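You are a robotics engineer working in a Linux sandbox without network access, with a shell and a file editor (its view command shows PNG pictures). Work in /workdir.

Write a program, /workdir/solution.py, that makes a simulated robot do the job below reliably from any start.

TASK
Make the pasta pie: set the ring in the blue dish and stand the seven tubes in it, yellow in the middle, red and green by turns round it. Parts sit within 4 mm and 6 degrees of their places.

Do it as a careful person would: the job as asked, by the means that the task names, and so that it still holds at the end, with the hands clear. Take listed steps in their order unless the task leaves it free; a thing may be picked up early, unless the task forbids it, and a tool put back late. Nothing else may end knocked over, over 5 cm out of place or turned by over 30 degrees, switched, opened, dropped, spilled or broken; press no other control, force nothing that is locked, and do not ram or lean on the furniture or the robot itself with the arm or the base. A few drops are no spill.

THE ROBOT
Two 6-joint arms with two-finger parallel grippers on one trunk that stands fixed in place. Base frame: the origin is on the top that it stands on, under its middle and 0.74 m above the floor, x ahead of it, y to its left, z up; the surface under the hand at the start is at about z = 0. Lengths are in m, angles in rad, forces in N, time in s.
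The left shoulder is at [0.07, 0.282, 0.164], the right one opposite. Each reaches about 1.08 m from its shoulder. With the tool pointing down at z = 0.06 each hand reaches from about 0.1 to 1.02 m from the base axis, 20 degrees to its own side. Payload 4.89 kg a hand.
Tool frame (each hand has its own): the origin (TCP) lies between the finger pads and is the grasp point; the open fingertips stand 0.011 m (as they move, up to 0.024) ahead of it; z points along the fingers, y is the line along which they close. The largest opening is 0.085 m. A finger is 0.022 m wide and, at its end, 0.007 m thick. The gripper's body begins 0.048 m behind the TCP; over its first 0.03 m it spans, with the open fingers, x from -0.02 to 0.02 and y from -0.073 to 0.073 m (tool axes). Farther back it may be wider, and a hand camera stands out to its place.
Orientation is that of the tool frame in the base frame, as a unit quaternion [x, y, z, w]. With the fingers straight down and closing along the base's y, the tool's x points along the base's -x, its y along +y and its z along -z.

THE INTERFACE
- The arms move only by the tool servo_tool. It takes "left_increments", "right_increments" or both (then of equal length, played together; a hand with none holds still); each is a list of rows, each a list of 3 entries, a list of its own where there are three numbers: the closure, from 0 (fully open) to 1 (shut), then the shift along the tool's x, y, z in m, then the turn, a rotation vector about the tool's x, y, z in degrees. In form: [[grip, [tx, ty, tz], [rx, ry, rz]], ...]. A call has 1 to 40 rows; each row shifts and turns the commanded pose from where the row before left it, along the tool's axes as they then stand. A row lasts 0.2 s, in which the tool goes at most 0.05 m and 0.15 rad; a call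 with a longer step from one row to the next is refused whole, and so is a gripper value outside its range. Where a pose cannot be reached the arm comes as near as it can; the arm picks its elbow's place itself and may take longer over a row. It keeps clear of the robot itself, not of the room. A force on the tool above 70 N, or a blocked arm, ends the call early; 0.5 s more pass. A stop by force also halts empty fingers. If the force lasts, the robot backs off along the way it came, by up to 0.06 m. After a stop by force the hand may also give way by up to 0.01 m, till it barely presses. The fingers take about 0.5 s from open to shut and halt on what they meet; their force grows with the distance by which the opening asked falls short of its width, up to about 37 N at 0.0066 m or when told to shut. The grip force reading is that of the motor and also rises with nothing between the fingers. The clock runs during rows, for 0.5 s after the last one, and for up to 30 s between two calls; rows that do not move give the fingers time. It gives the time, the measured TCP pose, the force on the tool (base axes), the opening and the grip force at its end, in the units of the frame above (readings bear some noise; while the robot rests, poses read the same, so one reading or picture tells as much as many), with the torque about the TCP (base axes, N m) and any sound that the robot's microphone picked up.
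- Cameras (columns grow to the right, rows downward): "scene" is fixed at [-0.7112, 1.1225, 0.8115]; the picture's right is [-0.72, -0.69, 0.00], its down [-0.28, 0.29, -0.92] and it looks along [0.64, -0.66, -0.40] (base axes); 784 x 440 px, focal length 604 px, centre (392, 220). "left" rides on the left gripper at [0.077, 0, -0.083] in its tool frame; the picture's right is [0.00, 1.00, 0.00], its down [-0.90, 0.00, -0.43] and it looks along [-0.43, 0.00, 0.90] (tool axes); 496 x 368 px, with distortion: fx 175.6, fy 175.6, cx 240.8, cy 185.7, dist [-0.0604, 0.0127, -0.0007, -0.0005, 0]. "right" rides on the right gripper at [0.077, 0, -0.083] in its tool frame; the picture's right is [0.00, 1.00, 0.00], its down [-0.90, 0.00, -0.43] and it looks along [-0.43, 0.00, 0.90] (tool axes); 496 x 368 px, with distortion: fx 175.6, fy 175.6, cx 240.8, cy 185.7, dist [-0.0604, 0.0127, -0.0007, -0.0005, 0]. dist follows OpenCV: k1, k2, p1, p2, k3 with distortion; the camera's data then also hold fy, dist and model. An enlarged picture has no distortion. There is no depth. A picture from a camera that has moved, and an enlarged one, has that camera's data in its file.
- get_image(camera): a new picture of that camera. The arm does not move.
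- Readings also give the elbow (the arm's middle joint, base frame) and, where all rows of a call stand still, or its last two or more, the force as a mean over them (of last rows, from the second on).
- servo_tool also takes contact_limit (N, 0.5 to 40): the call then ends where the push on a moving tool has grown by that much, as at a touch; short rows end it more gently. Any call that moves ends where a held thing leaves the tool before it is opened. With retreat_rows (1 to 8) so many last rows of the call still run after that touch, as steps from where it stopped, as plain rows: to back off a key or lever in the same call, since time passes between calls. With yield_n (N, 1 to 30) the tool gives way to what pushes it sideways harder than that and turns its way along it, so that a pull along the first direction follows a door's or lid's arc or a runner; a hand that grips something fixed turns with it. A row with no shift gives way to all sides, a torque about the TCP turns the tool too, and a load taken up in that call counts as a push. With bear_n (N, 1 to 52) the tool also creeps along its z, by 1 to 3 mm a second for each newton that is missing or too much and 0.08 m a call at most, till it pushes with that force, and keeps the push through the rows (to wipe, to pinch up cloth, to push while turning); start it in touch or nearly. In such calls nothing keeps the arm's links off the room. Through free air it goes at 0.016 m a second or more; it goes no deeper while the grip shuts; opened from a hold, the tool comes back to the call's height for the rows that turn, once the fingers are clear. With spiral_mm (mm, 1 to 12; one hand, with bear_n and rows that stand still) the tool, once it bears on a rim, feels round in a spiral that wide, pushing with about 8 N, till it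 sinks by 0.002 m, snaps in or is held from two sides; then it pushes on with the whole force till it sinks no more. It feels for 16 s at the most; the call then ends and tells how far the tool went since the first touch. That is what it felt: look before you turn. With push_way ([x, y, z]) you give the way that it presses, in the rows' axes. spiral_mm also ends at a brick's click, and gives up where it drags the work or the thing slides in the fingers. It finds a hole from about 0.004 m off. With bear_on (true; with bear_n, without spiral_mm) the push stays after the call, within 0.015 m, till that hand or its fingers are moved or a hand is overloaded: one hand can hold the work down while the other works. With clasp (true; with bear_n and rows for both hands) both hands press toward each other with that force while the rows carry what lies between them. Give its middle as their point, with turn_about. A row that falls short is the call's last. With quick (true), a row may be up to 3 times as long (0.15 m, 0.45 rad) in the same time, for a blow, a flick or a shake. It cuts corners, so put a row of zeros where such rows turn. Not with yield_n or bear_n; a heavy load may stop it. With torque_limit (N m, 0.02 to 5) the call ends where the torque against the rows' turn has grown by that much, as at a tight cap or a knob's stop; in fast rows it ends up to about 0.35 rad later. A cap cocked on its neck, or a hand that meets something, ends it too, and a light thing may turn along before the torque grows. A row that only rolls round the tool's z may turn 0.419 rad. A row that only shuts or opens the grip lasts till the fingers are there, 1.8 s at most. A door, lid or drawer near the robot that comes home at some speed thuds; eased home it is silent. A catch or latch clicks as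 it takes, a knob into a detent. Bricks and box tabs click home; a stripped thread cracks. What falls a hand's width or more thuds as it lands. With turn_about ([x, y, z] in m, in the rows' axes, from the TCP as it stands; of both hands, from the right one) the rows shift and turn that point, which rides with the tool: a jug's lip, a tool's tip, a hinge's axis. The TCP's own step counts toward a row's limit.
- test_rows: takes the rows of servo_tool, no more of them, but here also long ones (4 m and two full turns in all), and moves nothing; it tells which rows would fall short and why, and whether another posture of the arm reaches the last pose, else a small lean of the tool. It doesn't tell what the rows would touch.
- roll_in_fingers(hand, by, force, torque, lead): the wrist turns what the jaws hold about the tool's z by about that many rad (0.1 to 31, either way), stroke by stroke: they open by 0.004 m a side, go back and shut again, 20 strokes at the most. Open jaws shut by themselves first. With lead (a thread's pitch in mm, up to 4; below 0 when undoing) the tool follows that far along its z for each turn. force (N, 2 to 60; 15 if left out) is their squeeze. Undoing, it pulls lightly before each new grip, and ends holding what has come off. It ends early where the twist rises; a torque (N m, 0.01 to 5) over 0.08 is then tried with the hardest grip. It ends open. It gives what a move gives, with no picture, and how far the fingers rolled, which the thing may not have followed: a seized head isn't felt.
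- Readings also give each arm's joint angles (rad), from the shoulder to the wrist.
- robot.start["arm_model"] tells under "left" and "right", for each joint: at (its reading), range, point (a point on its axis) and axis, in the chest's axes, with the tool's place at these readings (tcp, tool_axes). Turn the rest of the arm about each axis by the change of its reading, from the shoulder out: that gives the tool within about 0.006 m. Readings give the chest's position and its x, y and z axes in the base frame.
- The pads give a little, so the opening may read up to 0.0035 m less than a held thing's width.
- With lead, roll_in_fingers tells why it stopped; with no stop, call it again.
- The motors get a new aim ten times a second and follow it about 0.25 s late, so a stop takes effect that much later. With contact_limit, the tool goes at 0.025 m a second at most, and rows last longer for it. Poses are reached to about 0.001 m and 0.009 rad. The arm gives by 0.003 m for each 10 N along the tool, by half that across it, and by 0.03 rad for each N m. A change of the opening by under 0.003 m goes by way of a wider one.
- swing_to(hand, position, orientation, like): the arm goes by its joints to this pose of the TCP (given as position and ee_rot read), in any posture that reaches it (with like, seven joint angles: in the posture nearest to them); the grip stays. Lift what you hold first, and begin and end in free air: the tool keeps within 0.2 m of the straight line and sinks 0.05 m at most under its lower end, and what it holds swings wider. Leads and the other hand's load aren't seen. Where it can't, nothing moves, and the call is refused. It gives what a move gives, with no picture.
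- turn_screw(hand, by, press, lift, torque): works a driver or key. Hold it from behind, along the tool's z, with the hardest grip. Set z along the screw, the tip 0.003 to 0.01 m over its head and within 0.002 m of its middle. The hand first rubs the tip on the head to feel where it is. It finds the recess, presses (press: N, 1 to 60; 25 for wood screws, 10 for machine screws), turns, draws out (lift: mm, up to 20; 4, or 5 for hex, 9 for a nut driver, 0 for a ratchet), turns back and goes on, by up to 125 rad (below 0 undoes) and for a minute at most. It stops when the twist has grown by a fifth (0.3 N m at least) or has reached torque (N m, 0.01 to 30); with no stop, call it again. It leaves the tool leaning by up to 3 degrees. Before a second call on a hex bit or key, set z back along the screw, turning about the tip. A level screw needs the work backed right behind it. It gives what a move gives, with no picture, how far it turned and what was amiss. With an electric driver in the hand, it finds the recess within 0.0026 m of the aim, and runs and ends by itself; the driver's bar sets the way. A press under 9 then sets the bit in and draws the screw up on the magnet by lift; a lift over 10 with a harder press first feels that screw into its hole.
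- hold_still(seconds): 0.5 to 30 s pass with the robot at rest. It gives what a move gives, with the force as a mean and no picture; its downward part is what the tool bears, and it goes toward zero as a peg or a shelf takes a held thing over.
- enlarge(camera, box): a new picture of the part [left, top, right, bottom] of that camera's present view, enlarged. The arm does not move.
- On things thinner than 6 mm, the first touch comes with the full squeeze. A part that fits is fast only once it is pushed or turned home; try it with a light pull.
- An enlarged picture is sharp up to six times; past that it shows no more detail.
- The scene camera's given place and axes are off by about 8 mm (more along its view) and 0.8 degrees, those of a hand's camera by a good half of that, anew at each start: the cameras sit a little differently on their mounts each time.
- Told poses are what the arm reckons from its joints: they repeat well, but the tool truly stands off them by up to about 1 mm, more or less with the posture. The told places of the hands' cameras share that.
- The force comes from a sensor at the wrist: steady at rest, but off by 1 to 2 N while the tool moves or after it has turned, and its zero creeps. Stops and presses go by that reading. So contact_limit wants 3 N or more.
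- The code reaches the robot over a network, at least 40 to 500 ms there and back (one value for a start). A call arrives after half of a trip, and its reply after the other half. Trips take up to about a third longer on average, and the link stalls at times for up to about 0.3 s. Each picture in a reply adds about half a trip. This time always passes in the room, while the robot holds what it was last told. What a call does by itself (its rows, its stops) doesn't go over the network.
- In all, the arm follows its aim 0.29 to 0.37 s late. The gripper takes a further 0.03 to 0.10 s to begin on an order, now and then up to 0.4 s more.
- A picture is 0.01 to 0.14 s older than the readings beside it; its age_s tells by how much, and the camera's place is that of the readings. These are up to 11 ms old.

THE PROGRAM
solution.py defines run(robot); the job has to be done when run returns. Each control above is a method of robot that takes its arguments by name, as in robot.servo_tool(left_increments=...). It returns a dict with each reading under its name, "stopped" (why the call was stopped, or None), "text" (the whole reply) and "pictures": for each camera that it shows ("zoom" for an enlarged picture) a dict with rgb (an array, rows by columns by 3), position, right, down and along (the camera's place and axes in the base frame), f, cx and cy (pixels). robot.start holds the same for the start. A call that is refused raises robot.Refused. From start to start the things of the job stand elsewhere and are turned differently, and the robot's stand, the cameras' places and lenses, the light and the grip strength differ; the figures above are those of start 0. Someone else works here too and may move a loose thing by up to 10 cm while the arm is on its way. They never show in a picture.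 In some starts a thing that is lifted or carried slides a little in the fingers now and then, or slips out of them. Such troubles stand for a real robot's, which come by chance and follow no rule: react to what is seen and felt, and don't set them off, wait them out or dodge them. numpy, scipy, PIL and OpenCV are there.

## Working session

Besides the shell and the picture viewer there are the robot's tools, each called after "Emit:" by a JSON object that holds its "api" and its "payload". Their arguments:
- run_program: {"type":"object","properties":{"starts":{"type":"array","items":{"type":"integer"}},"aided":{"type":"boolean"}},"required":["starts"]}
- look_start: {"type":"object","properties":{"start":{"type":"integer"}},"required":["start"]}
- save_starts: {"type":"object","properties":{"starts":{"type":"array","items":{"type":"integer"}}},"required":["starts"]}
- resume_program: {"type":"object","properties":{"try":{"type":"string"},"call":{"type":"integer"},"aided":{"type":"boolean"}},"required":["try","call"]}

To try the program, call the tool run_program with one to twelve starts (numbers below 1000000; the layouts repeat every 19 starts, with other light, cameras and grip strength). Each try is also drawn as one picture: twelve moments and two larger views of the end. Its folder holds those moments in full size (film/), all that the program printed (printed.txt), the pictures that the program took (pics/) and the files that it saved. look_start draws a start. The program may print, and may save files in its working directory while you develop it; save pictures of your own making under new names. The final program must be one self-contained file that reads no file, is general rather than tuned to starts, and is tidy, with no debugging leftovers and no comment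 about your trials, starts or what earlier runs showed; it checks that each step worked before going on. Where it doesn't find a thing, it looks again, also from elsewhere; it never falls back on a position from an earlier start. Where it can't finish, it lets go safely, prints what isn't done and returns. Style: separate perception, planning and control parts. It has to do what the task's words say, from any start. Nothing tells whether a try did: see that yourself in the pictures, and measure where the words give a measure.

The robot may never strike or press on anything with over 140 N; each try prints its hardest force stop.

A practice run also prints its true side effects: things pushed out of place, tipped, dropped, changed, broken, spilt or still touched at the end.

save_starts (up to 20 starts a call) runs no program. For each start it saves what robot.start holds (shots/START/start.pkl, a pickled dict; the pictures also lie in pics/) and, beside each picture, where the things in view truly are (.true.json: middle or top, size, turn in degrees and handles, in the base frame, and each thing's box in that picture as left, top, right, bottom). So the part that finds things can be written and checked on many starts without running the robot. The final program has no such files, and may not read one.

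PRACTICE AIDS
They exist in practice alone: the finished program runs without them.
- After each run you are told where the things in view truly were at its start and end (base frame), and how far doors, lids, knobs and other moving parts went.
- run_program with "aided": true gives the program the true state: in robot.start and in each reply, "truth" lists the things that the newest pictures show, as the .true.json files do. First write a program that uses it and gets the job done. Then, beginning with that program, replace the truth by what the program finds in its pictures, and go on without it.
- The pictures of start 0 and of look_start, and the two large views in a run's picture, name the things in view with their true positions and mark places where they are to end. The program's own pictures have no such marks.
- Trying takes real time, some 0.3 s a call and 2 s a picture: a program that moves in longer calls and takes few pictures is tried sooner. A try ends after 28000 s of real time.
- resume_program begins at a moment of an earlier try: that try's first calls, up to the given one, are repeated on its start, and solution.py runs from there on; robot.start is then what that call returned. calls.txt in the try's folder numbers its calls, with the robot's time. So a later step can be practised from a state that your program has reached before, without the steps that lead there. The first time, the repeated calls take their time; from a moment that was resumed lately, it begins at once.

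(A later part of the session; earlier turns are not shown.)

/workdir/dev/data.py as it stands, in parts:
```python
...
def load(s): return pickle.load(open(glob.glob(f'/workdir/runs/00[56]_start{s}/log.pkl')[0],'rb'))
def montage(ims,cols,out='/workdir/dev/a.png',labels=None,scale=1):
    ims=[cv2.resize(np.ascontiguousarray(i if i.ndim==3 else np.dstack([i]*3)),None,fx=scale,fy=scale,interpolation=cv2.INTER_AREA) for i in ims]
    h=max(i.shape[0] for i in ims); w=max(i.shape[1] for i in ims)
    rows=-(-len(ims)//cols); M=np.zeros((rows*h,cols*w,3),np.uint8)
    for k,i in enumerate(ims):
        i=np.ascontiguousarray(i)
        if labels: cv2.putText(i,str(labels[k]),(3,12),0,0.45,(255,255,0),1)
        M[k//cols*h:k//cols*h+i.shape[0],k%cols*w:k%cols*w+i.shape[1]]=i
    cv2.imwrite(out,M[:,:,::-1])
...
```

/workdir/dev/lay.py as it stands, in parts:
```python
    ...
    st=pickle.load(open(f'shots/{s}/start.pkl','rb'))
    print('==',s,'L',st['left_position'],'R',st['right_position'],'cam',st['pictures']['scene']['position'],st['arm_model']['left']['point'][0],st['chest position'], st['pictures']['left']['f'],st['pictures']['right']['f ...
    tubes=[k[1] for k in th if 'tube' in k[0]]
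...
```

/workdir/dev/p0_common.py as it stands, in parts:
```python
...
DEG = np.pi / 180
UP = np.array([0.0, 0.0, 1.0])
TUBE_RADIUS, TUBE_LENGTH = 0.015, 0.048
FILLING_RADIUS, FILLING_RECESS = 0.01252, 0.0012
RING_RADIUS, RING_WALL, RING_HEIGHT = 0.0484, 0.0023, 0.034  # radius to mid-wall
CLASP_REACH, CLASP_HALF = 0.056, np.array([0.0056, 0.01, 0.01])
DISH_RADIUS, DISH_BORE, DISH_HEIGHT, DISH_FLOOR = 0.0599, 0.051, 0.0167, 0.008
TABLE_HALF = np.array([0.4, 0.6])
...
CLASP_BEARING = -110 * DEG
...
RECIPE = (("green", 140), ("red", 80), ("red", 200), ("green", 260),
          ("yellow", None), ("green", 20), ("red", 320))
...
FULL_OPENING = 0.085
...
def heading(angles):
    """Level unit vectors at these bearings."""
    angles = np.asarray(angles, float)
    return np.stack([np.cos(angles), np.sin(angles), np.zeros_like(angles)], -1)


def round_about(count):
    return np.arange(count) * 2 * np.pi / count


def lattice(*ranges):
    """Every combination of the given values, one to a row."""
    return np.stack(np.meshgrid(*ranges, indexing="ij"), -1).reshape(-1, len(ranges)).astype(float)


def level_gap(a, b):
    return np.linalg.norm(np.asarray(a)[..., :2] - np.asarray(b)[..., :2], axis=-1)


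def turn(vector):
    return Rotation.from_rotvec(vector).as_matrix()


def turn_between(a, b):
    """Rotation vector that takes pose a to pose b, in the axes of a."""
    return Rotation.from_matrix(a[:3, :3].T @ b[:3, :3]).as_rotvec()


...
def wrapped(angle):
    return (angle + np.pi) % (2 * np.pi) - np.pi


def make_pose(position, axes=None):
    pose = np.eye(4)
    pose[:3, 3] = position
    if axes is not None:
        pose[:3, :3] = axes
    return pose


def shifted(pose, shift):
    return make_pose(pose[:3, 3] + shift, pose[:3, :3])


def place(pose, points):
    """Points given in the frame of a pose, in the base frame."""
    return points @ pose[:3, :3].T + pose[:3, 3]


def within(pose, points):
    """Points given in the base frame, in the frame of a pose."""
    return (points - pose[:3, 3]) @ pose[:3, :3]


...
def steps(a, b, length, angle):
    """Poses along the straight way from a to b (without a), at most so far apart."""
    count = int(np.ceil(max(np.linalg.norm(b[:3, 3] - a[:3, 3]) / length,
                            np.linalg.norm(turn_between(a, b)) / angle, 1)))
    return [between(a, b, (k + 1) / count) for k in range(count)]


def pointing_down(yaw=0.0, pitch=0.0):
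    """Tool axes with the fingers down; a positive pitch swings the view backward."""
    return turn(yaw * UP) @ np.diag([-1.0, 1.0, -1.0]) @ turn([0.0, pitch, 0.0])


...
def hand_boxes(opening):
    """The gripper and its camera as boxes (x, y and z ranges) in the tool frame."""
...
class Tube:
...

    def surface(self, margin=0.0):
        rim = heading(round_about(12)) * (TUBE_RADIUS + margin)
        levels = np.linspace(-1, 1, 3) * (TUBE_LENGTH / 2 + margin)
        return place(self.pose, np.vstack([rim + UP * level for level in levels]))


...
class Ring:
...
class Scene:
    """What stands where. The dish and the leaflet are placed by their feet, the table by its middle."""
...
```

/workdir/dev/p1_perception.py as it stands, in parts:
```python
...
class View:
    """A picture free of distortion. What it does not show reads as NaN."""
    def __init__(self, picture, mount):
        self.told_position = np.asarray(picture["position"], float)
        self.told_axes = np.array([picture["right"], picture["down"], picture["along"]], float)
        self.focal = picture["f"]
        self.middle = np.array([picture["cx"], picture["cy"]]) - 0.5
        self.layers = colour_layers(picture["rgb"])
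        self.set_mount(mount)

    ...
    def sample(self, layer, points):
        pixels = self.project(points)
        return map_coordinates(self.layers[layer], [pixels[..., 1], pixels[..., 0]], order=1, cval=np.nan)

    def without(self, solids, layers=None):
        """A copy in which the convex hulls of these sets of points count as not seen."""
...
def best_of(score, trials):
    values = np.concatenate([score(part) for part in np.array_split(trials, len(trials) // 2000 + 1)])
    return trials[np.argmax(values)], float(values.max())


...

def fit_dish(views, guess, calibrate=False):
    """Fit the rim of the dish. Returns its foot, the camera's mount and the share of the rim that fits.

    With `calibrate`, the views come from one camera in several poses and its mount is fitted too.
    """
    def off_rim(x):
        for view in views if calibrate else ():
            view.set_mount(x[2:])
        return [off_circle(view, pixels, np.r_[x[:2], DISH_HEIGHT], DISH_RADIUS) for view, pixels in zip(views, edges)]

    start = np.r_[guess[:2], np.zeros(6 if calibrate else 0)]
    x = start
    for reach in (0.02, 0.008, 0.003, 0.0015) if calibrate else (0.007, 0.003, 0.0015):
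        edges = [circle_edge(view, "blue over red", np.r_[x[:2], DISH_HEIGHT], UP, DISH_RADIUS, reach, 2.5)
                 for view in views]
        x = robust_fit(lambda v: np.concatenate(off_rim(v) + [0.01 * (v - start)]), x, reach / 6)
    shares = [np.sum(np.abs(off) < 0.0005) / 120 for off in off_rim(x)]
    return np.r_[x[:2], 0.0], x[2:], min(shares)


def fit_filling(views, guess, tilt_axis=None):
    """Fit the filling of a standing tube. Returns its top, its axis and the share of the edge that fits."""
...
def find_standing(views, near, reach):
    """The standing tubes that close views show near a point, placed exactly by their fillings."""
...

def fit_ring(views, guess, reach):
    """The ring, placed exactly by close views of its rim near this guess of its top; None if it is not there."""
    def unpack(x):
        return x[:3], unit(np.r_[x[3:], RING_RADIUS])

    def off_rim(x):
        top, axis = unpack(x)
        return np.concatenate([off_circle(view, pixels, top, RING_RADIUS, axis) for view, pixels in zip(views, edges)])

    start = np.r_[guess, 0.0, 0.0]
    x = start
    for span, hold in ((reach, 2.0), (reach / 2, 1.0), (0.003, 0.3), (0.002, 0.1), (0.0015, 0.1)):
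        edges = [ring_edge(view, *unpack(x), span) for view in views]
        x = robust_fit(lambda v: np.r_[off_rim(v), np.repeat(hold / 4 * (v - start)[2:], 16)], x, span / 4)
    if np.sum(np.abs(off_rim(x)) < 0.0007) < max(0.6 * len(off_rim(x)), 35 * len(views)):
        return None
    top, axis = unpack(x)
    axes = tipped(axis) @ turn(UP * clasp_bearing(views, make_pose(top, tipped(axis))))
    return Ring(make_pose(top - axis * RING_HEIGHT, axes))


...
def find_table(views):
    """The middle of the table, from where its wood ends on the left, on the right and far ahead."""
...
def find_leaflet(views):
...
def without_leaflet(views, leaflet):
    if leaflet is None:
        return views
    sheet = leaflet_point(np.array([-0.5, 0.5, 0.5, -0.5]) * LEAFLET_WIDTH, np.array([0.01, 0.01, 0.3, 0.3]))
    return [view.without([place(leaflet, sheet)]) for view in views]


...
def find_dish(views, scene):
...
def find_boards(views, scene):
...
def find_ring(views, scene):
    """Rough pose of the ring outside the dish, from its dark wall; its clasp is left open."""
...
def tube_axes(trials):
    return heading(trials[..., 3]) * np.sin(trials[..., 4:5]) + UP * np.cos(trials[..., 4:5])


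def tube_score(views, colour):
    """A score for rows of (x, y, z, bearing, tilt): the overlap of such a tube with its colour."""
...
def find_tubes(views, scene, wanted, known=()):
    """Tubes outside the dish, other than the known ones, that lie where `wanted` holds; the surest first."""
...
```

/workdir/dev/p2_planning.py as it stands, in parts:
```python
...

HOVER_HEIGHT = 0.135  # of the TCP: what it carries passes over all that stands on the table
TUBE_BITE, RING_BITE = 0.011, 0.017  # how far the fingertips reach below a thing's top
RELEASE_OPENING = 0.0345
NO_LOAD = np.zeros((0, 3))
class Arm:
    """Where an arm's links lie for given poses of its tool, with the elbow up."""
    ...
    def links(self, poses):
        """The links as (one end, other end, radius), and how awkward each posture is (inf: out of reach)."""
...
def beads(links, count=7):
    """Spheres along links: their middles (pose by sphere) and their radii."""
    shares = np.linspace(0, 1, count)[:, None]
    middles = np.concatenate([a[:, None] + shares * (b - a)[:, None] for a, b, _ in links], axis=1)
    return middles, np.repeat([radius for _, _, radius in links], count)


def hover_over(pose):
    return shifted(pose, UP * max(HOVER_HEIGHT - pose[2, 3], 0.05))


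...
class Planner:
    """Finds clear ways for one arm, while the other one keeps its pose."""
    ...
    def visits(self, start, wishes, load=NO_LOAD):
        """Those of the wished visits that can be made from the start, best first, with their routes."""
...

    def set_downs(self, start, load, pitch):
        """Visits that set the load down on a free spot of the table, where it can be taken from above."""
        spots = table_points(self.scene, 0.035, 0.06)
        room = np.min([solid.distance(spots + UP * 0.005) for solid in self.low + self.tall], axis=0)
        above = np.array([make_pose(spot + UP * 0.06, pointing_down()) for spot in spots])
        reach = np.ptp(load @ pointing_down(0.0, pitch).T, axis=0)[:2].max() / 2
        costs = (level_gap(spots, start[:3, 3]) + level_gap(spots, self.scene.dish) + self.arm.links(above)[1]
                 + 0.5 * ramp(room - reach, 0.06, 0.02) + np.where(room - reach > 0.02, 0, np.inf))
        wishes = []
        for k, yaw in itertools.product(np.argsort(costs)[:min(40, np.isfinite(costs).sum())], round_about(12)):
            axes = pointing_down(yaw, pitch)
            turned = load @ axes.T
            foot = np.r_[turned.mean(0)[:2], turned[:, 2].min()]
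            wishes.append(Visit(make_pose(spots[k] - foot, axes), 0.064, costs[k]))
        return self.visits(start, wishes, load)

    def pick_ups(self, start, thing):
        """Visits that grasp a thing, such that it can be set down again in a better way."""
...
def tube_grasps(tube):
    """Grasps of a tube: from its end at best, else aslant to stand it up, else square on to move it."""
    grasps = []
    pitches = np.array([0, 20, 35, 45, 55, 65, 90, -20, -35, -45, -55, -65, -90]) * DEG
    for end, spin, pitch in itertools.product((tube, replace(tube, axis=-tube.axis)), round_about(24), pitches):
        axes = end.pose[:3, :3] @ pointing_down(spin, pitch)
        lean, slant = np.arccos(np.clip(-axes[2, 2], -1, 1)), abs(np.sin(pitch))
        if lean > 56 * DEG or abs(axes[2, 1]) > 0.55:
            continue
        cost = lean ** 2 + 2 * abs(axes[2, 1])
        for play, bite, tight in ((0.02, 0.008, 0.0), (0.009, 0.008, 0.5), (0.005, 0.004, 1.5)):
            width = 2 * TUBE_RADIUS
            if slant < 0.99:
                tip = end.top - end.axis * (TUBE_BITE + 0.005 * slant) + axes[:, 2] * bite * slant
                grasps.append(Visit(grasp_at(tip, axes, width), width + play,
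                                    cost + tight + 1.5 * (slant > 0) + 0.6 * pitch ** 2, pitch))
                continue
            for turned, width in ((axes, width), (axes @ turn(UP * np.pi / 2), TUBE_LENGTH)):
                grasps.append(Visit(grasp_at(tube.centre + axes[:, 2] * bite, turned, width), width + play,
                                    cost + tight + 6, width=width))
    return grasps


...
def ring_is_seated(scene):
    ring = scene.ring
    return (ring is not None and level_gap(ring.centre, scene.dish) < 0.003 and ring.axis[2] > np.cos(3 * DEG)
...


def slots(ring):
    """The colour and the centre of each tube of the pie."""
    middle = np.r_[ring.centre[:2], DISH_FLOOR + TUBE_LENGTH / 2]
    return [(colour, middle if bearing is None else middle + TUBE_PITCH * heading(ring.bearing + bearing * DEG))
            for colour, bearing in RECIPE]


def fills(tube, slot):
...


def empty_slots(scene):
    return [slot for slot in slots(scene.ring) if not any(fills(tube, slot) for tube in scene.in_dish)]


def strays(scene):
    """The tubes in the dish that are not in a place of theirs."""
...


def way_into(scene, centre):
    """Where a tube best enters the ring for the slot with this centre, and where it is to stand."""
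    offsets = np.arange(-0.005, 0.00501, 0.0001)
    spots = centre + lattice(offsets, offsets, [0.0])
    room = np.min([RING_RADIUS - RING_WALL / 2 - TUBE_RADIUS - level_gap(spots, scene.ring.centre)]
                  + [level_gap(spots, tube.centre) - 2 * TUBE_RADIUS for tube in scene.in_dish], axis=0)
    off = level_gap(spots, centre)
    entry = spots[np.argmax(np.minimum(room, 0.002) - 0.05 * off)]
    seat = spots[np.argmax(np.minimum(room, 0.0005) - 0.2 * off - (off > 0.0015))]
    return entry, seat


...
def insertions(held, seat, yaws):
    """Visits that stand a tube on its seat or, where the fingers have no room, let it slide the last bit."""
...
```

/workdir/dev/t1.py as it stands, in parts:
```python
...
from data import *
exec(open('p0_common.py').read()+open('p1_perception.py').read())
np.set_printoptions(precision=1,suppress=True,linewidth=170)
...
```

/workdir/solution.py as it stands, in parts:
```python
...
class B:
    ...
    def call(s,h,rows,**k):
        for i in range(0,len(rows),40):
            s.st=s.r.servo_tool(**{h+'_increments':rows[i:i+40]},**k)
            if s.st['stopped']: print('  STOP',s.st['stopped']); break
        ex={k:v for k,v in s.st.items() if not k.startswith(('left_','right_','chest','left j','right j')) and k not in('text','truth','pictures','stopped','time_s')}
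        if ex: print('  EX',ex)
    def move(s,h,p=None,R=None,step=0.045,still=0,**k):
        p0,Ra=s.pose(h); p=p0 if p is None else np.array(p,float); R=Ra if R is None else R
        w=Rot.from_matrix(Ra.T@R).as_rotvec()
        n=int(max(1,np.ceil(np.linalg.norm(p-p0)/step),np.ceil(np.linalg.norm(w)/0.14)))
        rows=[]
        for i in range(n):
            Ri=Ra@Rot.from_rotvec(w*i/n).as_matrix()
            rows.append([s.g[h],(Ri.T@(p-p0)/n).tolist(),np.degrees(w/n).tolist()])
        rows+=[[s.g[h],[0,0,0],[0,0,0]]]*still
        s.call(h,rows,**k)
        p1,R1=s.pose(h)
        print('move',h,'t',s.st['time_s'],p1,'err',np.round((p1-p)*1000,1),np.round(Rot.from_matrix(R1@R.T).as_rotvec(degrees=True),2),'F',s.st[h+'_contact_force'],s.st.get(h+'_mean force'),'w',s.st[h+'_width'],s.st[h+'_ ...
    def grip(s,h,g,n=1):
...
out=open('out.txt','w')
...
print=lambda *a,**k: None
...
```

```bash
cd /workdir/dev && sed -i 's/= 0.0484, 0.0023, 0.034/= 0.048, 0.0022, 0.034/' p0_common.py && cat > p3_control.py <<'E'
# =============================================================================
# Control
# =============================================================================

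SAFE_HEIGHT = 0.36  # of the TCP: above everything on the table
MOST_ROUNDS = 45

# Where the left hand stands to look over the table, as (x, y, z, pitch); the right one mirrors it.
# The first two cover the table, and the others are visited while something is still missing.
LOOKOUTS = ((0.40, 0.20, 0.36, -6), (0.44, 0.30, 0.36, 18), (0.30, 0.12, 0.25, 35), (0.46, 0.34, 0.36, -18))
LOOKOUT_BOXES = ([0, 0, 300, 222], [196, 0, 496, 222])

# Views of the dish that calibrate the left hand's camera, as (y from the dish, z, yaw).
CALIBRATION = ((0.0, 0.26, 0), (0.07, 0.14, 0), (-0.07, 0.14, 0), (0.0, 0.12, -110), (0.0, 0.12, 100), (0.0, 0.12, 0))


class Setback(Exception):
    """A step did not work out. The next round looks again and goes on from what it finds."""


class Hand:
    """One arm with its gripper and camera."""

    def __init__(self, robot, side):
        self.robot, self.side, self.sign = robot, side, 1 if side == "left" else -1
        self.reading = robot.start
        self.arm = Arm(robot.start["arm_model"][side], np.array(robot.start["chest position"]))
        self.aim = self.pose[:3, :3]
        self.opening = FULL_OPENING
        self.lens = robot.start["pictures"][side]
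        self.camera = np.linalg.inv(self.pose) @ make_pose(
            self.lens["position"], np.c_[self.lens["right"], self.lens["down"], self.lens["along"]])
        self.mount = np.zeros(6)

    @property
    def pose(self):
        return make_pose(self.reading[self.side + "_position"],
                         Rotation.from_quat(self.reading[self.side + "_ee_rot"]).as_matrix())

    @property
    def width(self):
        return self.reading[self.side + "_width"]

    def rows(self, poses):
        grip = float(np.clip(1 - self.opening / FULL_OPENING, 0, 1))
        poses = [make_pose(self.pose[:3, 3], self.aim), *poses]
        return {self.side + "_increments": [[grip, within(a, b[:3, 3]).tolist(), (turn_between(a, b) / DEG).tolist()]
                                            for a, b in zip(poses, poses[1:])]}

    def can_follow(self, route, end):
        stride = len(route) // 36 + 1
        try:
            return "every row is in reach" in self.robot.test_rows(**self.rows(route[::-stride][::-1] + [end]))
        except self.robot.Refused:
            return False

    def follow(self, poses, step=0.045, **options):
        """Move through these poses. Returns why it was stopped, or None."""
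        corners = [make_pose(self.pose[:3, 3], self.aim), *poses]
        poses = [pose for a, b in zip(corners, corners[1:]) for pose in steps(a, b, step, 0.13)]
        for first in range(0, len(poses), 40):
            part = poses[first:first + 40]
            self.reading = self.robot.servo_tool(**self.rows(part), **options)
            on_aim = np.linalg.norm(turn_between(part[-1], self.pose)) < 0.6 * DEG
            self.aim = (part[-1] if on_aim else self.pose)[:3, :3]
            if self.reading["stopped"] or np.linalg.norm(self.pose[:3, 3] - part[-1][:3, 3]) > 0.004:
                return self.reading["stopped"] or "the arm fell short"
        return None

    def move(self, poses, **options):
        stopped = self.follow(poses, **options)
        if stopped:
            raise Setback(stopped)

    def feel_to(self, pose, step, force=4):
        """Go toward a pose until something is touched. Returns how far the tool stays above it."""
        self.follow([pose], step, contact_limit=force)
        return self.pose[2, 3] - pose[2, 3]

    def set_opening(self, opening):
        if opening != self.opening:
            self.opening = opening
            self.follow([make_pose(self.pose[:3, 3], self.aim)] * 2)

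    def look(self, box):
        picture = self.robot.enlarge(camera=self.side, box=box)["pictures"]["zoom"]
        gripper = [place(self.pose, lattice(*part)) for part in hand_boxes(self.width)[:7]]
        return View(picture, self.mount).without(gripper)

    def look_at(self, point, radius):
        """An enlarged view of what lies within a radius of a point."""
        *across, depth = within(self.pose @ self.camera, point)
        slope = np.array(across) / depth
        spread, (k1, k2) = slope @ slope, self.lens["dist"][:2]
        middle = [self.lens["cx"], self.lens["cy"]] + self.lens["f"] * slope * (1 + k1 * spread + k2 * spread ** 2)
        size = np.array(self.lens["rgb"].shape[1::-1])
        half = np.minimum(self.lens["f"] * radius / depth * np.sqrt(1 + spread) * size / size[1], size / 2)
        middle = np.clip(middle, half, size - half)
        return self.look(np.r_[middle - half, middle + half].astype(int).tolist())


class Cook:
    """Makes the pie, one hand at a time."""

    def __init__(self, robot):
        self.robot = robot
        self.hands = [Hand(robot, "left"), Hand(robot, "right")]
        self.hand = self.hands[0]  # the one at work
        self.scene = Scene()
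        self.table_known = self.pie_known = False
        self.taken_from = None  # the grasp by which the hand holds something

    # --- Getting about ---

    def planner(self, hand, but=None, resting=False):
        other = self.hands[hand is self.hands[0]]
        return Planner(self.scene, hand.arm, other.arm, self.rest_pose(other) if resting else other.pose, but)

    def rest_pose(self, hand):
        return make_pose(self.scene.table + [0.3, 0.57 if hand.sign > 0 else -0.33, SAFE_HEIGHT], pointing_down())

    def go(self, hand, goal, load=NO_LOAD):
        if np.allclose(hand.pose, goal, atol=0.01):
            return
        route = self.planner(hand).route(hand.pose, goal, hand.width, load)
        if route is None:
            raise Setback("there is no clear way for the arm")
        hand.move(route)

    def use(self, hand):
        """Make this the hand at work, with the other one out of its way."""
        self.go(self.hands[hand is self.hands[0]], self.rest_pose(self.hands[hand is self.hands[0]]))
        self.hand = hand

    def approach(self, visits):
        """Go above the first of these visits that the arm can make, and return it."""
        for visit in itertools.islice(visits, 25):
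            if self.hand.can_follow(visit.route, visit.pose):
                self.hand.move(visit.route)
                return visit
        raise Setback("the hand has no room there")

    def rise(self):
        pose = make_pose(self.hand.pose[:3, 3], self.hand.aim)
        if pose[2, 3] < HOVER_HEIGHT - 0.005:
            self.hand.follow(steps(pose, shifted(pose, UP * 0.016), 0.008, 1) + [hover_over(pose)])

    # --- Looking ---

    def survey(self):
        """Look over the table, from further places while something is missing."""
        views = []
        for count, (x, y, z, pitch) in enumerate(LOOKOUTS, 1):
            for hand in sorted(self.hands, key=lambda hand: hand is not self.hand):
                if count > 2:
                    self.use(hand)
                hand.opening = FULL_OPENING
                self.go(hand, make_pose([x, y * hand.sign, z], pointing_down(0.0, pitch * DEG)))
                views += [hand.look(box) for box in LOOKOUT_BOXES]
            if count >= 2 and read_table(views, self.scene, tubes=self.hand.mount.any()):
                break
        if self.scene.dish is None:
            raise Setback("the dish was not found")
        self.table_known = True

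    def calibrate(self, hand):
        """Find how the hand's camera sits on its mount, from views of the dish."""
        self.use(hand)
        views = []
        for y, z, yaw in CALIBRATION:
            self.go(hand, make_pose(self.scene.dish + [0.0, y * hand.sign, z], pointing_down(yaw * hand.sign * DEG)))
            views.append(hand.look_at(self.scene.dish + UP * DISH_HEIGHT, 0.08))
        dish, mount, share = fit_dish(views, self.scene.dish, calibrate=True)
        if share < 0.4:
            raise Setback("the views of the dish do not agree")
        self.scene.dish, hand.mount = dish, mount

    def check_dish(self, views):
        """Place the dish, and with it all that it holds, by these close views."""
        dish, _, share = fit_dish(views, self.scene.dish)
        if share < 0.2:
            raise Setback("the dish is not where it was")
        move_dish(self.scene, dish)

    def inspect_pie(self):
        """Look into the dish from two places."""
        self.use(self.hand)
        self.hand.opening, views = FULL_OPENING, []
        for y in (0.03, -0.03):
            self.go(self.hand, make_pose(self.scene.dish + [0.0, y, HOVER_HEIGHT + 0.01], pointing_down()))
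            views.append(self.hand.look_at(self.scene.dish + UP * 0.035, 0.07))
        self.check_dish(views)
        read_pie(views, self.scene)
        self.pie_known = True

    def look_closely(self, thing):
        """From above a thing, place it and its neighbours anew, and return it."""
        view = self.hand.look_at(thing.centre, 0.09)
        if any(thing is tube for tube in self.scene.in_dish):
            return thing
        self.table_known &= read_near([view], self.scene, thing.centre)
        if isinstance(thing, Ring):
            thing = self.scene.ring = fit_ring([view], thing.top, 0.012)
        else:
            alike = [tube for tube in self.scene.loose
                     if tube.colour == thing.colour and level_gap(tube.centre, thing.centre) < 0.03]
            thing = min(alike, key=lambda tube: level_gap(tube.centre, thing.centre), default=None)
        if thing is None:
            raise Setback("the thing is not where it was")
        return thing

    # --- Handling ---

    def choose(self, things, most_cost=np.inf):
        """The thing among these that is easiest to take, and the hand for it; None if none can be taken."""
        choices = []
        for thing, hand in itertools.product(things, self.hands):
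            grasp = next(self.planner(hand, thing, resting=True).pick_ups(hand.pose, thing), None)
            if grasp and grasp.cost < most_cost:
                choices.append((grasp.cost + 0.3 * (hand is not self.hand), thing, hand))
        return min(choices, key=lambda choice: choice[0])[1:] if choices else None

    def take(self, thing, hand):
        """Pick a thing up. Returns it as it lay, and the grasp."""
        self.use(hand)
        hand.opening = FULL_OPENING
        self.approach(self.planner(hand, thing).pick_ups(hand.pose, thing))
        thing = self.look_closely(thing)
        grasp = self.approach(self.planner(hand, thing).pick_ups(hand.pose, thing))
        hand.set_opening(grasp.opening)
        if hand.feel_to(shifted(grasp.pose, UP * 0.025), 0.005, 6) > 0.004 or hand.feel_to(grasp.pose, 0.003, 5) > 0.004:
            raise Setback("the fingers met something on the way down")
        hand.set_opening(max(grasp.width - 0.008, 0.0))
        self.taken_from = grasp
        self.check_hold()
        forget(self.scene, thing)
        self.rise()
        self.check_hold()
        return thing, grasp

    def holds(self):
        return self.taken_from is not None and -0.004 < self.hand.width - self.taken_from.width < 0.003

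    def check_hold(self):
        if not self.holds():
            raise Setback("the fingers do not hold what they should")

    def release(self, opening):
        self.hand.set_opening(opening)
        self.taken_from = None
        self.rise()

    def set_down(self, load, pitch):
        """Set the load down on a free spot of the table. Returns the tool's pose there."""
        for _ in range(3):
            visit = self.approach(self.planner(self.hand).set_downs(self.hand.pose, load, pitch))
            self.check_hold()
            if self.hand.feel_to(shifted(visit.pose, UP * 0.012), 0.005, 6) < 0.003:
                self.hand.feel_to(shifted(visit.pose, UP * -0.006), 0.0015)
                pose = self.hand.pose
                self.release(self.taken_from.width + 0.016)
                return pose
            raise Setback("the spot is not free")

    def set_ring(self, hand):
        """Bring the ring into the dish, with its clasp as the leaflet shows it."""
        def seat():
            return make_pose(self.scene.dish + UP * DISH_FLOOR, turn(UP * CLASP_BEARING)) @ np.linalg.inv(held.pose)

        ring, grasp = self.take(self.scene.ring, hand)
        self.pie_known = False
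        held = Ring(np.linalg.inv(grasp.pose) @ ring.pose)
        self.go(hand, hover_over(seat()), held.surface())
        ring = Ring(hand.pose @ held.pose)
        seen = fit_ring([hand.look_at(ring.top, 0.068)], ring.top, 0.008)
        if seen is None:
            raise Setback("the ring does not sit in the fingers as it should")
        held = Ring(np.linalg.inv(hand.pose) @ seen.pose)
        self.check_dish([hand.look_at(self.scene.dish, 0.075)])
        hand.move([shifted(seat(), UP * 0.022)])
        if hand.feel_to(shifted(seat(), UP * -0.003), 0.0015) > 0.008:
            raise Setback("the ring caught on the dish")
        self.scene.ring = Ring(hand.pose @ held.pose)
        self.release(0.014)

    def put_aside(self, tube, hand):
        """Take a tube and set it down where it is easier to take, upright if the grasp allows."""
        self.pie_known &= tube not in self.scene.in_dish
        tube, grasp = self.take(tube, hand)
        pose = self.set_down(within(grasp.pose, tube.surface()), grasp.rest_pitch)
        self.scene.loose.append(tube.moved(pose @ np.linalg.inv(grasp.pose)))

    def stand_in_pie(self, tube, hand, slot):
        """Take a standing tube from above and stand it in the slot of this number."""
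        def wishes(yaws):
            entry, seat = way_into(self.scene, slots(self.scene.ring)[slot][1])
            return entry - seat, insertions(held, seat, yaws)

        tube, grasp = self.take(tube, hand)
        held = tube.moved(np.linalg.inv(grasp.pose))
        if abs(held.axis[2]) < 0.99:
            self.scene.loose.append(held.moved(self.set_down(held.surface(), grasp.rest_pitch)))
            return
        self.pie_known = False
        visit = self.approach(self.planner(hand).visits(hand.pose, wishes(round_about(36))[1], held.surface()))
        self.check_hold()
        top = place(hand.pose, held.top)
        top, axis, share = fit_filling([hand.look_at(top, 0.028)], top, hand.pose[:3, 1])
        if share < 0.6:
            raise Setback("the tube does not sit in the fingers as it should")
        held = Tube(tube.colour, top - axis * TUBE_LENGTH / 2, axis).moved(np.linalg.inv(hand.pose))
        self.check_dish([hand.look_at(self.scene.dish, 0.075)])
        aside, wished = wishes([np.arctan2(-visit.pose[1, 0], -visit.pose[0, 0])])
        visit = next(self.planner(hand).visits(hand.pose, wished), None)
        if visit is None:
            raise Setback("the hand has no room there")
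        bottom = place(visit.pose, held.centre)[2] - TUBE_LENGTH / 2

        def entering(height):
            return shifted(visit.pose, aside + UP * (DISH_FLOOR + height - bottom))

        hand.move([entering(TUBE_LENGTH + 0.009)])
        hand.move([entering(TUBE_LENGTH + 0.004)])
        if hand.feel_to(entering(RING_HEIGHT - 0.006), 0.0015) > 0.003 or hand.feel_to(visit.pose, 0.002, 6) > 0.004:
            raise Setback("the tube caught on its way in")
        self.release(RELEASE_OPENING)

    def let_go(self):
        """After a setback: bring back what the hand still holds, and leave it open and raised."""
        if self.holds():
            grasp = self.taken_from
            self.rise()
            self.go(self.hand, hover_over(grasp.pose))
            self.hand.feel_to(grasp.pose, 0.003)
        self.release(min(max(self.hand.width, self.hand.opening) + 0.013, FULL_OPENING))
        self.table_known = False

    # --- The job ---

    def next_step(self):
        """Do the next thing that the pie lacks. Returns False if there is nothing left that can be done."""
        scene = self.scene
        if not self.table_known and not (self.pie_known is False and all(hand.mount.any() for hand in self.hands)):
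            self.survey()
        for hand in self.hands[::-1]:
            if not hand.mount.any():
                self.table_known = False
                self.calibrate(hand)
        if not self.pie_known:
            self.inspect_pie()
        if not undone(scene):
            return False
        if not self.table_known:
            self.survey()
        if choice := self.choose(strays(scene)):
            self.put_aside(*choice)
        elif not ring_is_set(scene):
            if scene.ring is None or not (choice := self.choose([scene.ring])):
                return False
            self.set_ring(choice[1])
        elif choice := self.choose([tube for tube in scene.loose if not tube.upright], 5):
            self.put_aside(*choice)
        else:
            for slot in empty_slots(scene):
                if choice := self.choose([tube for tube in scene.loose if tube.colour == RECIPE[slot][0]]):
                    self.stand_in_pie(*choice, slot)
                    break
            else:
                return False
        return True

    def make_pie(self):
        for hand in self.hands:
            hand.follow([shifted(hand.pose, UP * max(SAFE_HEIGHT - hand.pose[2, 3], 0.0))])
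        for _ in range(MOST_ROUNDS):
            try:
                if not self.next_step():
                    break
            except (Setback, self.robot.Refused) as setback:
                self.note(setback)
                self.let_go()
        for hand in sorted(self.hands, key=lambda hand: hand is not self.hand):
            self.go(hand, self.rest_pose(hand))
        print("Not done: " + "; ".join(undone(self.scene)) if undone(self.scene) else "The pasta pie is made.")

    def note(self, setback):
        print("Looking again:", setback)


def run(robot):
    Cook(robot).make_pie()
E
python3 - <<'E'
s=open('p0_common.py').read()
s=s.replace('''    def surface(self, margin=0.0):''','''    def moved(self, pose):
        return Tube(self.colour, place(pose, self.centre), pose[:3, :3] @ self.axis)

    def surface(self, margin=0.0):''')
open('p0_common.py','w').write(s)
s=open('p1_perception.py').read()
s+='''# --- Keeping the scene up to date ---------------------------------------------

def in_the_dish(scene, point):
    return level_gap(point, scene.dish) < DISH_BORE


def read_table(views, scene, tubes):
    """Read the scene, all but the contents of the dish, from wide views. Returns whether everything was found."""
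    scene.table = find_table(views)
    scene.leaflet = find_leaflet(views)
    views = without_leaflet(views, scene.leaflet)
    dish = find_dish(views, scene)
    if dish is None:
        return False
    if scene.dish is None or level_gap(dish, scene.dish) > 0.006:
        move_dish(scene, dish)
    if not tubes:
        return True
    scene.boards = find_boards(views, scene)
    if scene.ring is None or level_gap(scene.ring.centre, scene.dish) > 0.02:
        scene.ring = find_ring(views, scene)
    scene.loose = find_tubes(views, scene, lambda point: (np.abs(point - scene.table)[:2] < TABLE_HALF + 0.02).all())
    return scene.ring is not None and len(scene.loose + scene.in_dish) >= len(RECIPE)


def read_near(views, scene, near, reach=0.075):
    """Read the loose tubes round a point anew from close views. Returns whether all were where they had been."""
    views = without_leaflet(views, scene.leaflet)
    seen = [tube for tube in find_standing(views, near, reach + 0.03) if not in_the_dish(scene, tube.centre)]
    farther = [tube for tube in scene.loose if level_gap(tube.centre, near) > reach]
    seen += find_tubes(views, scene, lambda point: level_gap(point, near) < reach, seen + farther)

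    def has_match(tube, others):
        return any(other.colour == tube.colour and level_gap(other.centre, tube.centre) < 0.02 for other in others)

    def in_sight(tube):
        return any(np.isnan(view.sample("pale", tube.surface())).mean() < 0.25 for view in views)

    before = scene.loose
    scene.loose = seen + [tube for tube in before
                          if not has_match(tube, seen) and (tube in farther or not in_sight(tube))]
    return len(before) == len(scene.loose) and all(has_match(tube, before) for tube in seen)


def read_pie(views, scene):
    """Read what the dish holds from close views."""
    scene.in_dish = find_standing(views, scene.dish, DISH_BORE)
    bare = [view.without([tube.surface()[-24:] + UP * 0.0 for tube in scene.in_dish]) for view in views]
    ring = fit_ring(bare, scene.dish + UP * (DISH_FLOOR + RING_HEIGHT), 0.006)
    if ring or (scene.ring and level_gap(scene.ring.centre, scene.dish) < 0.02):
        scene.ring = ring


def move_dish(scene, foot):
    if scene.dish is not None:
        shift = make_pose(foot - scene.dish)
        scene.in_dish = [tube.moved(shift) for tube in scene.in_dish]
        if scene.ring and level_gap(scene.ring.centre, scene.dish) < 0.02:
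            scene.ring = Ring(shift @ scene.ring.pose)
    scene.dish = foot


def forget(scene, thing):
    scene.loose, scene.in_dish = ([tube for tube in tubes if tube is not thing] for tubes in (scene.loose, scene.in_dish))
    if thing is scene.ring:
        scene.ring = None


'''
open('p1_perception.py','w').write(s)
s=open('p2_planning.py').read()
s=s.replace('''    return [slot for slot in slots(scene.ring) if not any(fills(tube, slot) for tube in scene.in_dish)]
''','''    return [number for number, slot in enumerate(slots(scene.ring))
            if not any(fills(tube, slot) for tube in scene.in_dish)]
''')
s=s.replace('''def slots(ring):''','''def ring_is_set(scene):
    leeway = 6 * DEG if scene.in_dish else 3 * DEG
    return ring_is_seated(scene) and abs(wrapped(scene.ring.bearing - CLASP_BEARING)) < leeway


def slots(ring):''')
s=s.replace('''def way_into(''','''def undone(scene):
    """What the pie still lacks, in words."""
    if not ring_is_set(scene):
        return ["the ring is not set in the dish"]
    return [f"a {RECIPE[number][0]} tube is not in its place" for number in empty_slots(scene)]


def way_into(''')
s+="\n\n"
open('p2_planning.py','w').write(s)
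E
cat > tail.py <<'E'


# ---- DEV TAIL ----
import pickle, time, traceback
_LOG=[]; _F=None; _STATE={'t':0,'n':0,'truth':None}
np.set_printoptions(precision=1,suppress=True,linewidth=200)
def _w(*a):
    _F.write('%4d %6.1f '%(_STATE['n'],_STATE['t'])+' '.join(map(str,a))+'\n'); _F.flush()
def _d(x):
    if isinstance(x,Tube): return '%s%s t%.1f'%(x.colour[0],x.centre*1000,np.degrees(np.arccos(min(1,abs(x.axis[2])))))
    if isinstance(x,Ring): return 'ring%s b%.1f t%s'%(x.pose[:3,3]*1000,x.bearing/DEG,x.axis[:2]/DEG)
    if isinstance(x,Visit): return 'V(%s z%s x%s o%.0f c%.1f rp%.0f)'%(x.pose[:3,3]*1000,x.pose[:3,2],x.pose[:3,0],x.opening*1000,x.cost,x.rest_pitch/DEG)
    if isinstance(x,Hand): return x.side
    if isinstance(x,Scene): return 'table%s dish%s leaf%s %s boards%d\n        loose %s\n        in %s'%(_d(x.table),_d(x.dish),_d(x.leaflet),_d(x.ring),len(x.boards),_d(x.loose),_d(x.in_dish))
    if isinstance(x,np.ndarray): return str(x[:3,3]*1000) if x.shape==(4,4) else str(x*1000) if x.size<7 else '.'
    if isinstance(x,(list,tuple)): return '['+', '.join(_d(i) for i in x[:8])+']'
    if isinstance(x,View): return 'v%s'%getattr(x,'n','')
    if isinstance(x,float): return '%.4f'%x
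    if isinstance(x,(str,int,bool,np.bool_,Exception)) or x is None: return str(x)
    return '.'
def _trace(owner,name,after=None):
    f=owner[name] if isinstance(owner,dict) else getattr(owner,name)
    def g(*a,**k):
        t=time.process_time(); r=f(*a,**k)
        _w(name,*[_d(x) for x in a if not isinstance(x,Cook)],'->',_d(r),after(*a) if after else '','(%.1fs)'%(time.process_time()-t) if time.process_time()-t>1 else ''); return r
    if isinstance(owner,dict): owner[name]=g
    else: setattr(owner,name,g)
class _Proxy:
    def __init__(s,r): s._r=r; s.start=r.start; s.Refused=r.Refused
    def __getattr__(s,n):
        def f(**k):
            _STATE['n']+=1
            r=getattr(s._r,n)(**k); _STATE['t']=r.get('time_s',_STATE['t'])
            if n=='enlarge': _STATE['pic']=r['pictures']['zoom']; _STATE['truth']=r.get('truth')
            ex={a:b for a,b in r.items() if not a.startswith(('left_','right_','chest','every')) and 'times;' not in a and a not in('text','truth','pictures','time_s') and b}
            if ex: _w('  !',n,str(ex)[:330])
            return r
        return f
_look=Hand.look
def _look2(self,box):
    v=_look(self,box); v.n=len(_LOG)
    who=[f.name for f in traceback.extract_stack() if hasattr(Cook,f.name)][-1]
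    p=dict(_STATE['pic']); p['rgb']=None
    _LOG.append(dict(tag=who,call=_STATE['n'],hand=self.side,pose=self.pose,width=self.width,mount=self.mount.copy(),pic=p,truth=_STATE['truth']))
    return v
Hand.look=_look2
for _n in ('read_table','read_pie','fit_ring','fit_dish','read_held'):
    if _n in globals(): _trace(globals(),_n)
for _n in ('approach','look_closely','choose','set_down'): _trace(Cook,_n)
for _n in ('feel_to','set_opening'): _trace(Hand,_n,lambda h,*a:'at%s w%.1f F%s'%(_d(h.pose),h.width*1000,h.reading[h.side+'_contact_force']))
_note=Cook.note
def _note2(self,e):
    _w('SETBACK',e,[f.name for f in traceback.extract_tb(e.__traceback__) if f.name!='g'][1:])
    _STATE['sb']=_STATE.get('sb',0)+1
    if _STATE['sb']>_MAXSB: raise SystemError('too many')
Cook.note=_note2
_run=run
def run(robot):
    global _F
    _F=open('trace.txt','w')
    try: _run(_Proxy(robot))
    except Exception as e: _w(traceback.format_exc()); print('CRASH',repr(e)[:80])
    finally: pickle.dump(_LOG,open('log.pkl','wb')); print('setbacks',_STATE.get('sb',0))
E
cat > build.sh <<'E'
#!/bin/sh
# build.sh [max setbacks]: with an argument, adds the dev tail
cd /workdir/dev
cat p0_common.py > ../solution.py; for p in p1_perception.py p2_planning.py p3_control.py; do printf '\n\n' >> ../solution.py; cat $p >> ../solution.py; done
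python3 - <<'P'
import re
s=open('/workdir/solution.py').read(); open('/workdir/solution.py','w').write(re.sub(r'\n{4,}','\n\n\n',s))
P
cp ../solution.py lib.py
if [ -n "$1" ]; then cat tail.py >> ../solution.py; echo "_MAXSB=$1" >> ../solution.py; fi
python3 -c "import ast;ast.parse(open('/workdir/solution.py').read())"
E
chmod +x build.sh; ./build.sh 3
cat > t5.py <<'E'
import sys,pickle,time
from lib import *
np.set_printoptions(precision=2,suppress=True,linewidth=170)
W=pickle.load(open('worlds.pkl','rb')); st=pickle.load(open('../shots/0/start.pkl','rb'))
class R: start=st
def scene_of(w):
    sc=Scene(); sc.dish=np.array(w['dish']['centre'])*[1,1,0]; sc.table=sc.dish.copy()
    a=(w['leaflet']['yaw']+90)*DEG; sc.leaflet=make_pose(np.array(w['leaflet']['centre'])*[1,1,0]-.096*heading(a),turn(UP*a))
    a=w['ring']['yaw']*DEG; sc.ring=Ring(make_pose(np.array(w['ring']['centre'])*[1,1,0]-.0063*heading(a),turn(UP*a)))
    sc.boards=[make_pose(b['centre'],turn(UP*b['yaw']*DEG)) for b in w['boards']]
    sc.loose=[Tube(t['colour'],np.array(t['centre']),np.array(t.get('axis',UP))) for t in w['tubes']]
    return sc
if __name__=='__main__':
  for s in map(int,sys.argv[1:]):
    c=Cook(R); c.scene=sc=scene_of(W[s]); o=[]
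    for th in [sc.ring]+sc.loose:
        t=time.time(); r=[]
        for h in c.hands:
            g=next(c.planner(h,th,True).pick_ups(c.rest_pose(h),th),None)
            r.append((g.cost,h.side[0],g.rest_pitch/DEG,g.opening*1000) if g else (99,'-',0,0))
        if min(r)[0]>.8: o.append((th.colour[0]+('' if th.upright else '_') if isinstance(th,Tube) else 'ring')+' %.1f %s p%.0f o%.0f'%min(r)+' (%.1f) %.0fs'%(max(r)[0],time.time()-t))
        sc.ring=Ring(make_pose(sc.dish+UP*.008,turn(UP*CLASP_BEARING)))
    print(s,' | '.join(o))
E
cat > t6.py <<'E'
from lib import *
from data import *
M=pickle.load(open('mounts.pkl','rb')); W=pickle.load(open('worlds.pkl','rb'))
for s in W:
    V=[View(e['pic'],M[s,e['hand']][:6]) for e in load(s) if e['tag']=='parkz']
    for t in W[s]['tubes']:
        if t['tilt']:
            sc=tube_score(V,t['colour']); b,v=best_of(sc,lattice(*[[c] for c in t['centre']],round_about(90)/2,[np.pi/2])); t['axis']=tube_axes(b); print(s,t['yaw'],round(b[3]/DEG),round(v,2),end='; ')
pickle.dump(W,open('worlds.pkl','wb'))
E
export OMP_NUM_THREADS=1; python3 t6.py; echo; python3 t5.py $(seq 0 9) > o1 2>&1 & python3 t5.py $(seq 10 18) > o2 2>&1; wait; cat o1 o2
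```

```text
2 -5.0 84 0.74; 4 -171.0 96 0.73; 4 15.0 108 0.74; 5 177.0 88 0.72; 6 -91.0 0 0.87; 7 118.0 28 0.81; 8 84.0 176 0.83; 8 174.0 82 0.82; 9 -10.0 80 0.82; 10 13.0 104 0.78; 10 90.0 174 0.73; 12 -109.0 158 0.78; 13 -179.0 94 0.79; 13 138.0 48 0.79; 13 -177.0 92 0.83; 16 98.0 8 0.86; 16 9.0 98 0.79; 16 100.0 10 0.87; 18 -92.0 178 0.83; 
0 g 1.5 r p0 o50 (2.0) 1s
1 
2 g_ 2.8 r p-55 o50 (2.9) 2s | g 2.0 r p0 o50 (2.0) 1s
3 y 1.7 r p0 o50 (1.9) 1s | r 1.4 r p0 o50 (1.8) 1s | g 2.6 l p-35 o50 (2.9) 2s
4 g_ 2.7 r p-55 o50 (2.9) 2s | r_ 3.7 l p-55 o50 (3.9) 2s
5 ring 99.0 - p0 o0 (99.0) 0s | r_ 2.7 l p65 o50 (3.0) 2s
6 r_ 3.0 r p-45 o50 (3.0) 2s | g 1.8 r p0 o50 (2.2) 1s
7 ring 1.7 l p0 o30 (7.4) 0s | r_ 3.4 r p-55 o50 (99.0) 1s
8 y_ 3.3 l p55 o50 (3.5) 1s | r_ 2.7 r p65 o50 (3.2) 2s
9 y 1.2 r p0 o50 (2.0) 1s | r_ 2.7 r p65 o50 (3.1) 2s
10 g_ 2.7 l p-55 o50 (2.7) 2s | r_ 2.7 l p65 o50 (3.1) 2s | g 1.7 l p-20 o50 (1.7) 2s
11 g 1.6 r p0 o50 (2.1) 1s
12 ring 5.5 r p0 o30 (99.0) 0s | y 1.4 r p0 o50 (2.0) 1s | r 1.2 l p0 o50 (1.7) 1s | r_ 2.7 l p-55 o50 (3.6) 2s | g 2.7 r p35 o50 (99.0) 2s
13 y_ 7.7 l p0 o68 (9.3) 1s | g_ 2.9 r p-55 o50 (2.9) 2s | g_ 8.7 l p0 o53 (9.6) 1s
14 ring 1.9 l p0 o30 (99.0) 0s | g 1.3 l p0 o50 (1.7) 1s | g 1.7 l p20 o50 (2.7) 2s
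15 
16 y_ 3.3 l p65 o50 (3.8) 2s | g_ 2.7 l p-55 o50 (2.7) 2s | r_ 4.3 l p65 o35 (5.0) 2s
17 g 1.7 r p0 o50 (2.1) 1s
18 ring 1.6 l p0 o30 (1.7) 0s | y_ 2.8 l p65 o50 (3.3) 2s
```

```bash
cd /workdir/dev && cat > ed.py <<'E'
def rep(f,*pairs):
    s=open('/workdir/dev/'+f).read()
    for a,b in zip(pairs[::2],pairs[1::2]):
        assert s.count(a)==1,(s.count(a),a)
        s=s.replace(a,b)
    open('/workdir/dev/'+f,'w').write(s)
def sub(f,a,b,new):
    s=open('/workdir/dev/'+f).read()
    i=s.index(a); j=s.index(b,i+1) if b else len(s)
    open('/workdir/dev/'+f,'w').write(s[:i]+new+s[j:])
P0,P1,P2,P3='p0_common.py','p1_perception.py','p2_planning.py','p3_control.py'
E
python3 - <<'E'
from ed import *
rep(P2,"def hover_over(pose):",'''def rest_pose(scene, arm, spot):
    """Where an idle arm waits so as to leave room above the dish and above this spot."""
    side = np.sign(arm.foot[1])
    places = [scene.table[:2] + [0.3, 0.57 if side > 0 else -0.33], [0.5, 0.3 * side], [0.5, 0.2 * side]]
    poses = np.array([make_pose([*xy, SAFE_HEIGHT], pointing_down()) for xy in places])
    middles, radii = beads(arm.links(poses)[0])
    room = [np.hypot(level_gap(middles, point), np.maximum(middles[..., 2] - 0.42, 0)) - radii
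            for point in (spot, scene.dish)]
    return poses[np.argmax(np.minimum(np.min(room, axis=(0, 2)), 0.13))]


def hover_over(pose):''',"HOVER_HEIGHT = 0.135","SAFE_HEIGHT = 0.36  # of the TCP: above the leaflet\nHOVER_HEIGHT = 0.135","1.5 * (slant > 0)","3 * (slant > 0)","tight + 6,","tight + 7.5,")
rep(P3,"SAFE_HEIGHT = 0.36  # of the TCP: above everything on the table\n","",
"self.planner(hand, thing, resting=True).pick_ups(hand.pose, thing), None)","self.planner(hand, thing, thing.centre).pick_ups(hand.pose, thing), None)",
'''        self.use(hand)
        hand.opening = FULL_OPENING
        self.approach(''','''        self.use(hand, thing.centre)
        hand.opening = FULL_OPENING
        self.approach(''',"upright], 5)","upright], 6.5)",
"self.go(hand, self.rest_pose(hand))","self.go(hand, rest_pose(self.scene, hand.arm, self.scene.dish))")
sub(P3,"    def planner(","    def go(",'''    def other(self, hand):
        return self.hands[hand is self.hands[0]]

    def planner(self, hand, but=None, room_at=None):
        """A planner for this hand; with `room_at`, for when the other one has made room at that spot."""
        other = self.other(hand)
        pose = other.pose if room_at is None else rest_pose(self.scene, other.arm, room_at)
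        return Planner(self.scene, hand.arm, other.arm, pose, but)

''')
sub(P3,"    def use(","    def approach(",'''    def use(self, hand, spot=None):
        """Make this the hand at work, with the other one out of its way."""
        other = self.other(hand)
        self.go(other, rest_pose(self.scene, other.arm, self.scene.dish if spot is None else spot))
        self.hand = hand

''')
rep('t5.py',"c.planner(h,th,True).pick_ups(c.rest_pose(h),th)","c.planner(h,th,th.centre).pick_ups(rest_pose(sc,h.arm,sc.dish),th)","min(r)[0]>.8","min(r)[0]>(1.8 if getattr(th,'upright',1) else 5)")
E
./build.sh 3; export OMP_NUM_THREADS=1; python3 t5.py $(seq 0 9) > o1 2>&1 & python3 t5.py $(seq 10 18) > o2 2>&1; wait; cat o1 o2
```

```text
0 
1 
2 
3 g 1.8 l p0 o50 (4.4) 1s
4 r_ 5.2 l p-55 o50 (5.4) 2s
5 
6 
7 
8 
9 
10 
11 
12 g 3.3 l p-20 o50 (4.2) 2s
13 y_ 9.1 l p0 o68 (10.8) 1s | g_ 9.2 l p0 o68 (11.1) 1s
14 ring 1.9 l p0 o30 (99.0) 0s | g 3.2 l p20 o50 (4.2) 2s
15 
16 r_ 5.8 l p65 o35 (6.5) 2s
17 
18 
```

Emit:
{"api": "run_program", "payload": {"starts": [1,9], "aided": true}}

```text
start 1: the program ran to its end; ended at 384 s after 183 calls; force stops 0; side effects: pp ring is still touched; picture: runs/008_start1/film.png
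truly, at the start (base frame, m): baking ring middle [0.351, 0.245, 0.017], turned 79.0 degrees; filled pasta tube middle [0.401, -0.389, 0.024], turned -48.0 degrees; filled pasta tube middle [0.317, 0.097, 0.034], turned 46.0 degrees; filled pasta tube middle [0.433, 0.02, 0.024], turned 158.0 degrees; filled pasta tube middle [0.345, -0.286, 0.034], turned 121.0 degrees; filled pasta tube middle [0.244, 0.067, 0.034], turned 171.0 degrees; filled pasta tube middle [0.498, -0.29, 0.024], turned 175.0 degrees; filled pasta tube middle [0.441, -0.333, 0.024], turned -2.0 degrees; leaflet middle [0.622, -0.023, 0.133], turned -83.0 degrees; floured board middle [0.307, 0.081, 0.005], turned -90.0 degrees; floured board middle [0.332, -0.255, 0.005], turned -97.0 degrees; iron pie dish middle [0.355, -0.089, 0.009], turned -90.0 degrees
truly, at the end (base frame, m): baking ring middle [0.353, -0.099, 0.034], turned -109.0 degrees; filled pasta tube middle [0.401, -0.389, 0.024], turned -48.0 degrees; filled pasta tube middle [0.317, 0.097, 0.034], turned 46.0 degrees; filled pasta tube middle [0.433, 0.02, 0.024], turned 158.0 degrees; filled pasta tube middle [0.345, -0.286, 0.034], turned 121.0 degrees; filled pasta tube middle [0.244, 0.067, 0.034], turned 171.0 degrees; filled pasta tube middle [0.498, -0.29, 0.024], turned 175.0 degrees; filled pasta tube middle [0.441, -0.333, 0.024], turned -2.0 degrees; iron pie dish middle [0.355, -0.089, 0.009], turned -90.0 degrees; floured board middle [0.307, 0.081, 0.005], turned -90.0 degrees; floured board middle [0.332, -0.255, 0.005], turned -97.0 degrees; leaflet middle [0.622, -0.023, 0.133], turned -83.0 degrees
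CRASH SystemError('too many')
setbacks 4

start 9: the program ran to its end; ended at 263 s after 140 calls; force stops 0; side effects: pp ring is still touched; picture: runs/008_start9/film.png
truly, at the start (base frame, m): baking ring middle [0.191, 0.171, 0.017], turned 5.0 degrees; filled pasta tube middle [0.317, -0.377, 0.024], turned -167.0 degrees; filled pasta tube middle [0.368, 0.228, 0.015], turned -10.0 degrees; filled pasta tube middle [0.444, 0.126, 0.034], turned -153.0 degrees; filled pasta tube middle [0.298, -0.16, 0.034], turned 101.0 degrees; filled pasta tube middle [0.37, 0.123, 0.034], turned 91.0 degrees; filled pasta tube middle [0.318, -0.215, 0.034], turned -178.0 degrees; filled pasta tube middle [0.318, -0.313, 0.024], turned 24.0 degrees; leaflet middle [0.612, -0.036, 0.133], turned -93.0 degrees; floured board middle [0.377, 0.116, 0.005], turned -94.0 degrees; floured board middle [0.296, -0.203, 0.005], turned -86.0 degrees
truly, at the end (base frame, m): baking ring middle [0.354, -0.048, 0.033], turned -110.0 degrees; filled pasta tube middle [0.317, -0.377, 0.024], turned -167.0 degrees; filled pasta tube middle [0.368, 0.228, 0.015], turned -10.0 degrees; filled pasta tube middle [0.444, 0.126, 0.034], turned -153.0 degrees; filled pasta tube middle [0.298, -0.16, 0.034], turned 101.0 degrees; filled pasta tube middle [0.37, 0.123, 0.034], turned 91.0 degrees; filled pasta tube middle [0.318, -0.215, 0.034], turned -178.0 degrees; filled pasta tube middle [0.318, -0.313, 0.024], turned 24.0 degrees; iron pie dish middle [0.355, -0.039, 0.009], turned -90.0 degrees; floured board middle [0.377, 0.116, 0.005], turned -94.0 degrees; floured board middle [0.296, -0.203, 0.005], turned -86.0 degrees; leaflet middle [0.612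, -0.036, 0.133], turned -93.0 degrees
CRASH SystemError('too many')
setbacks 4
```

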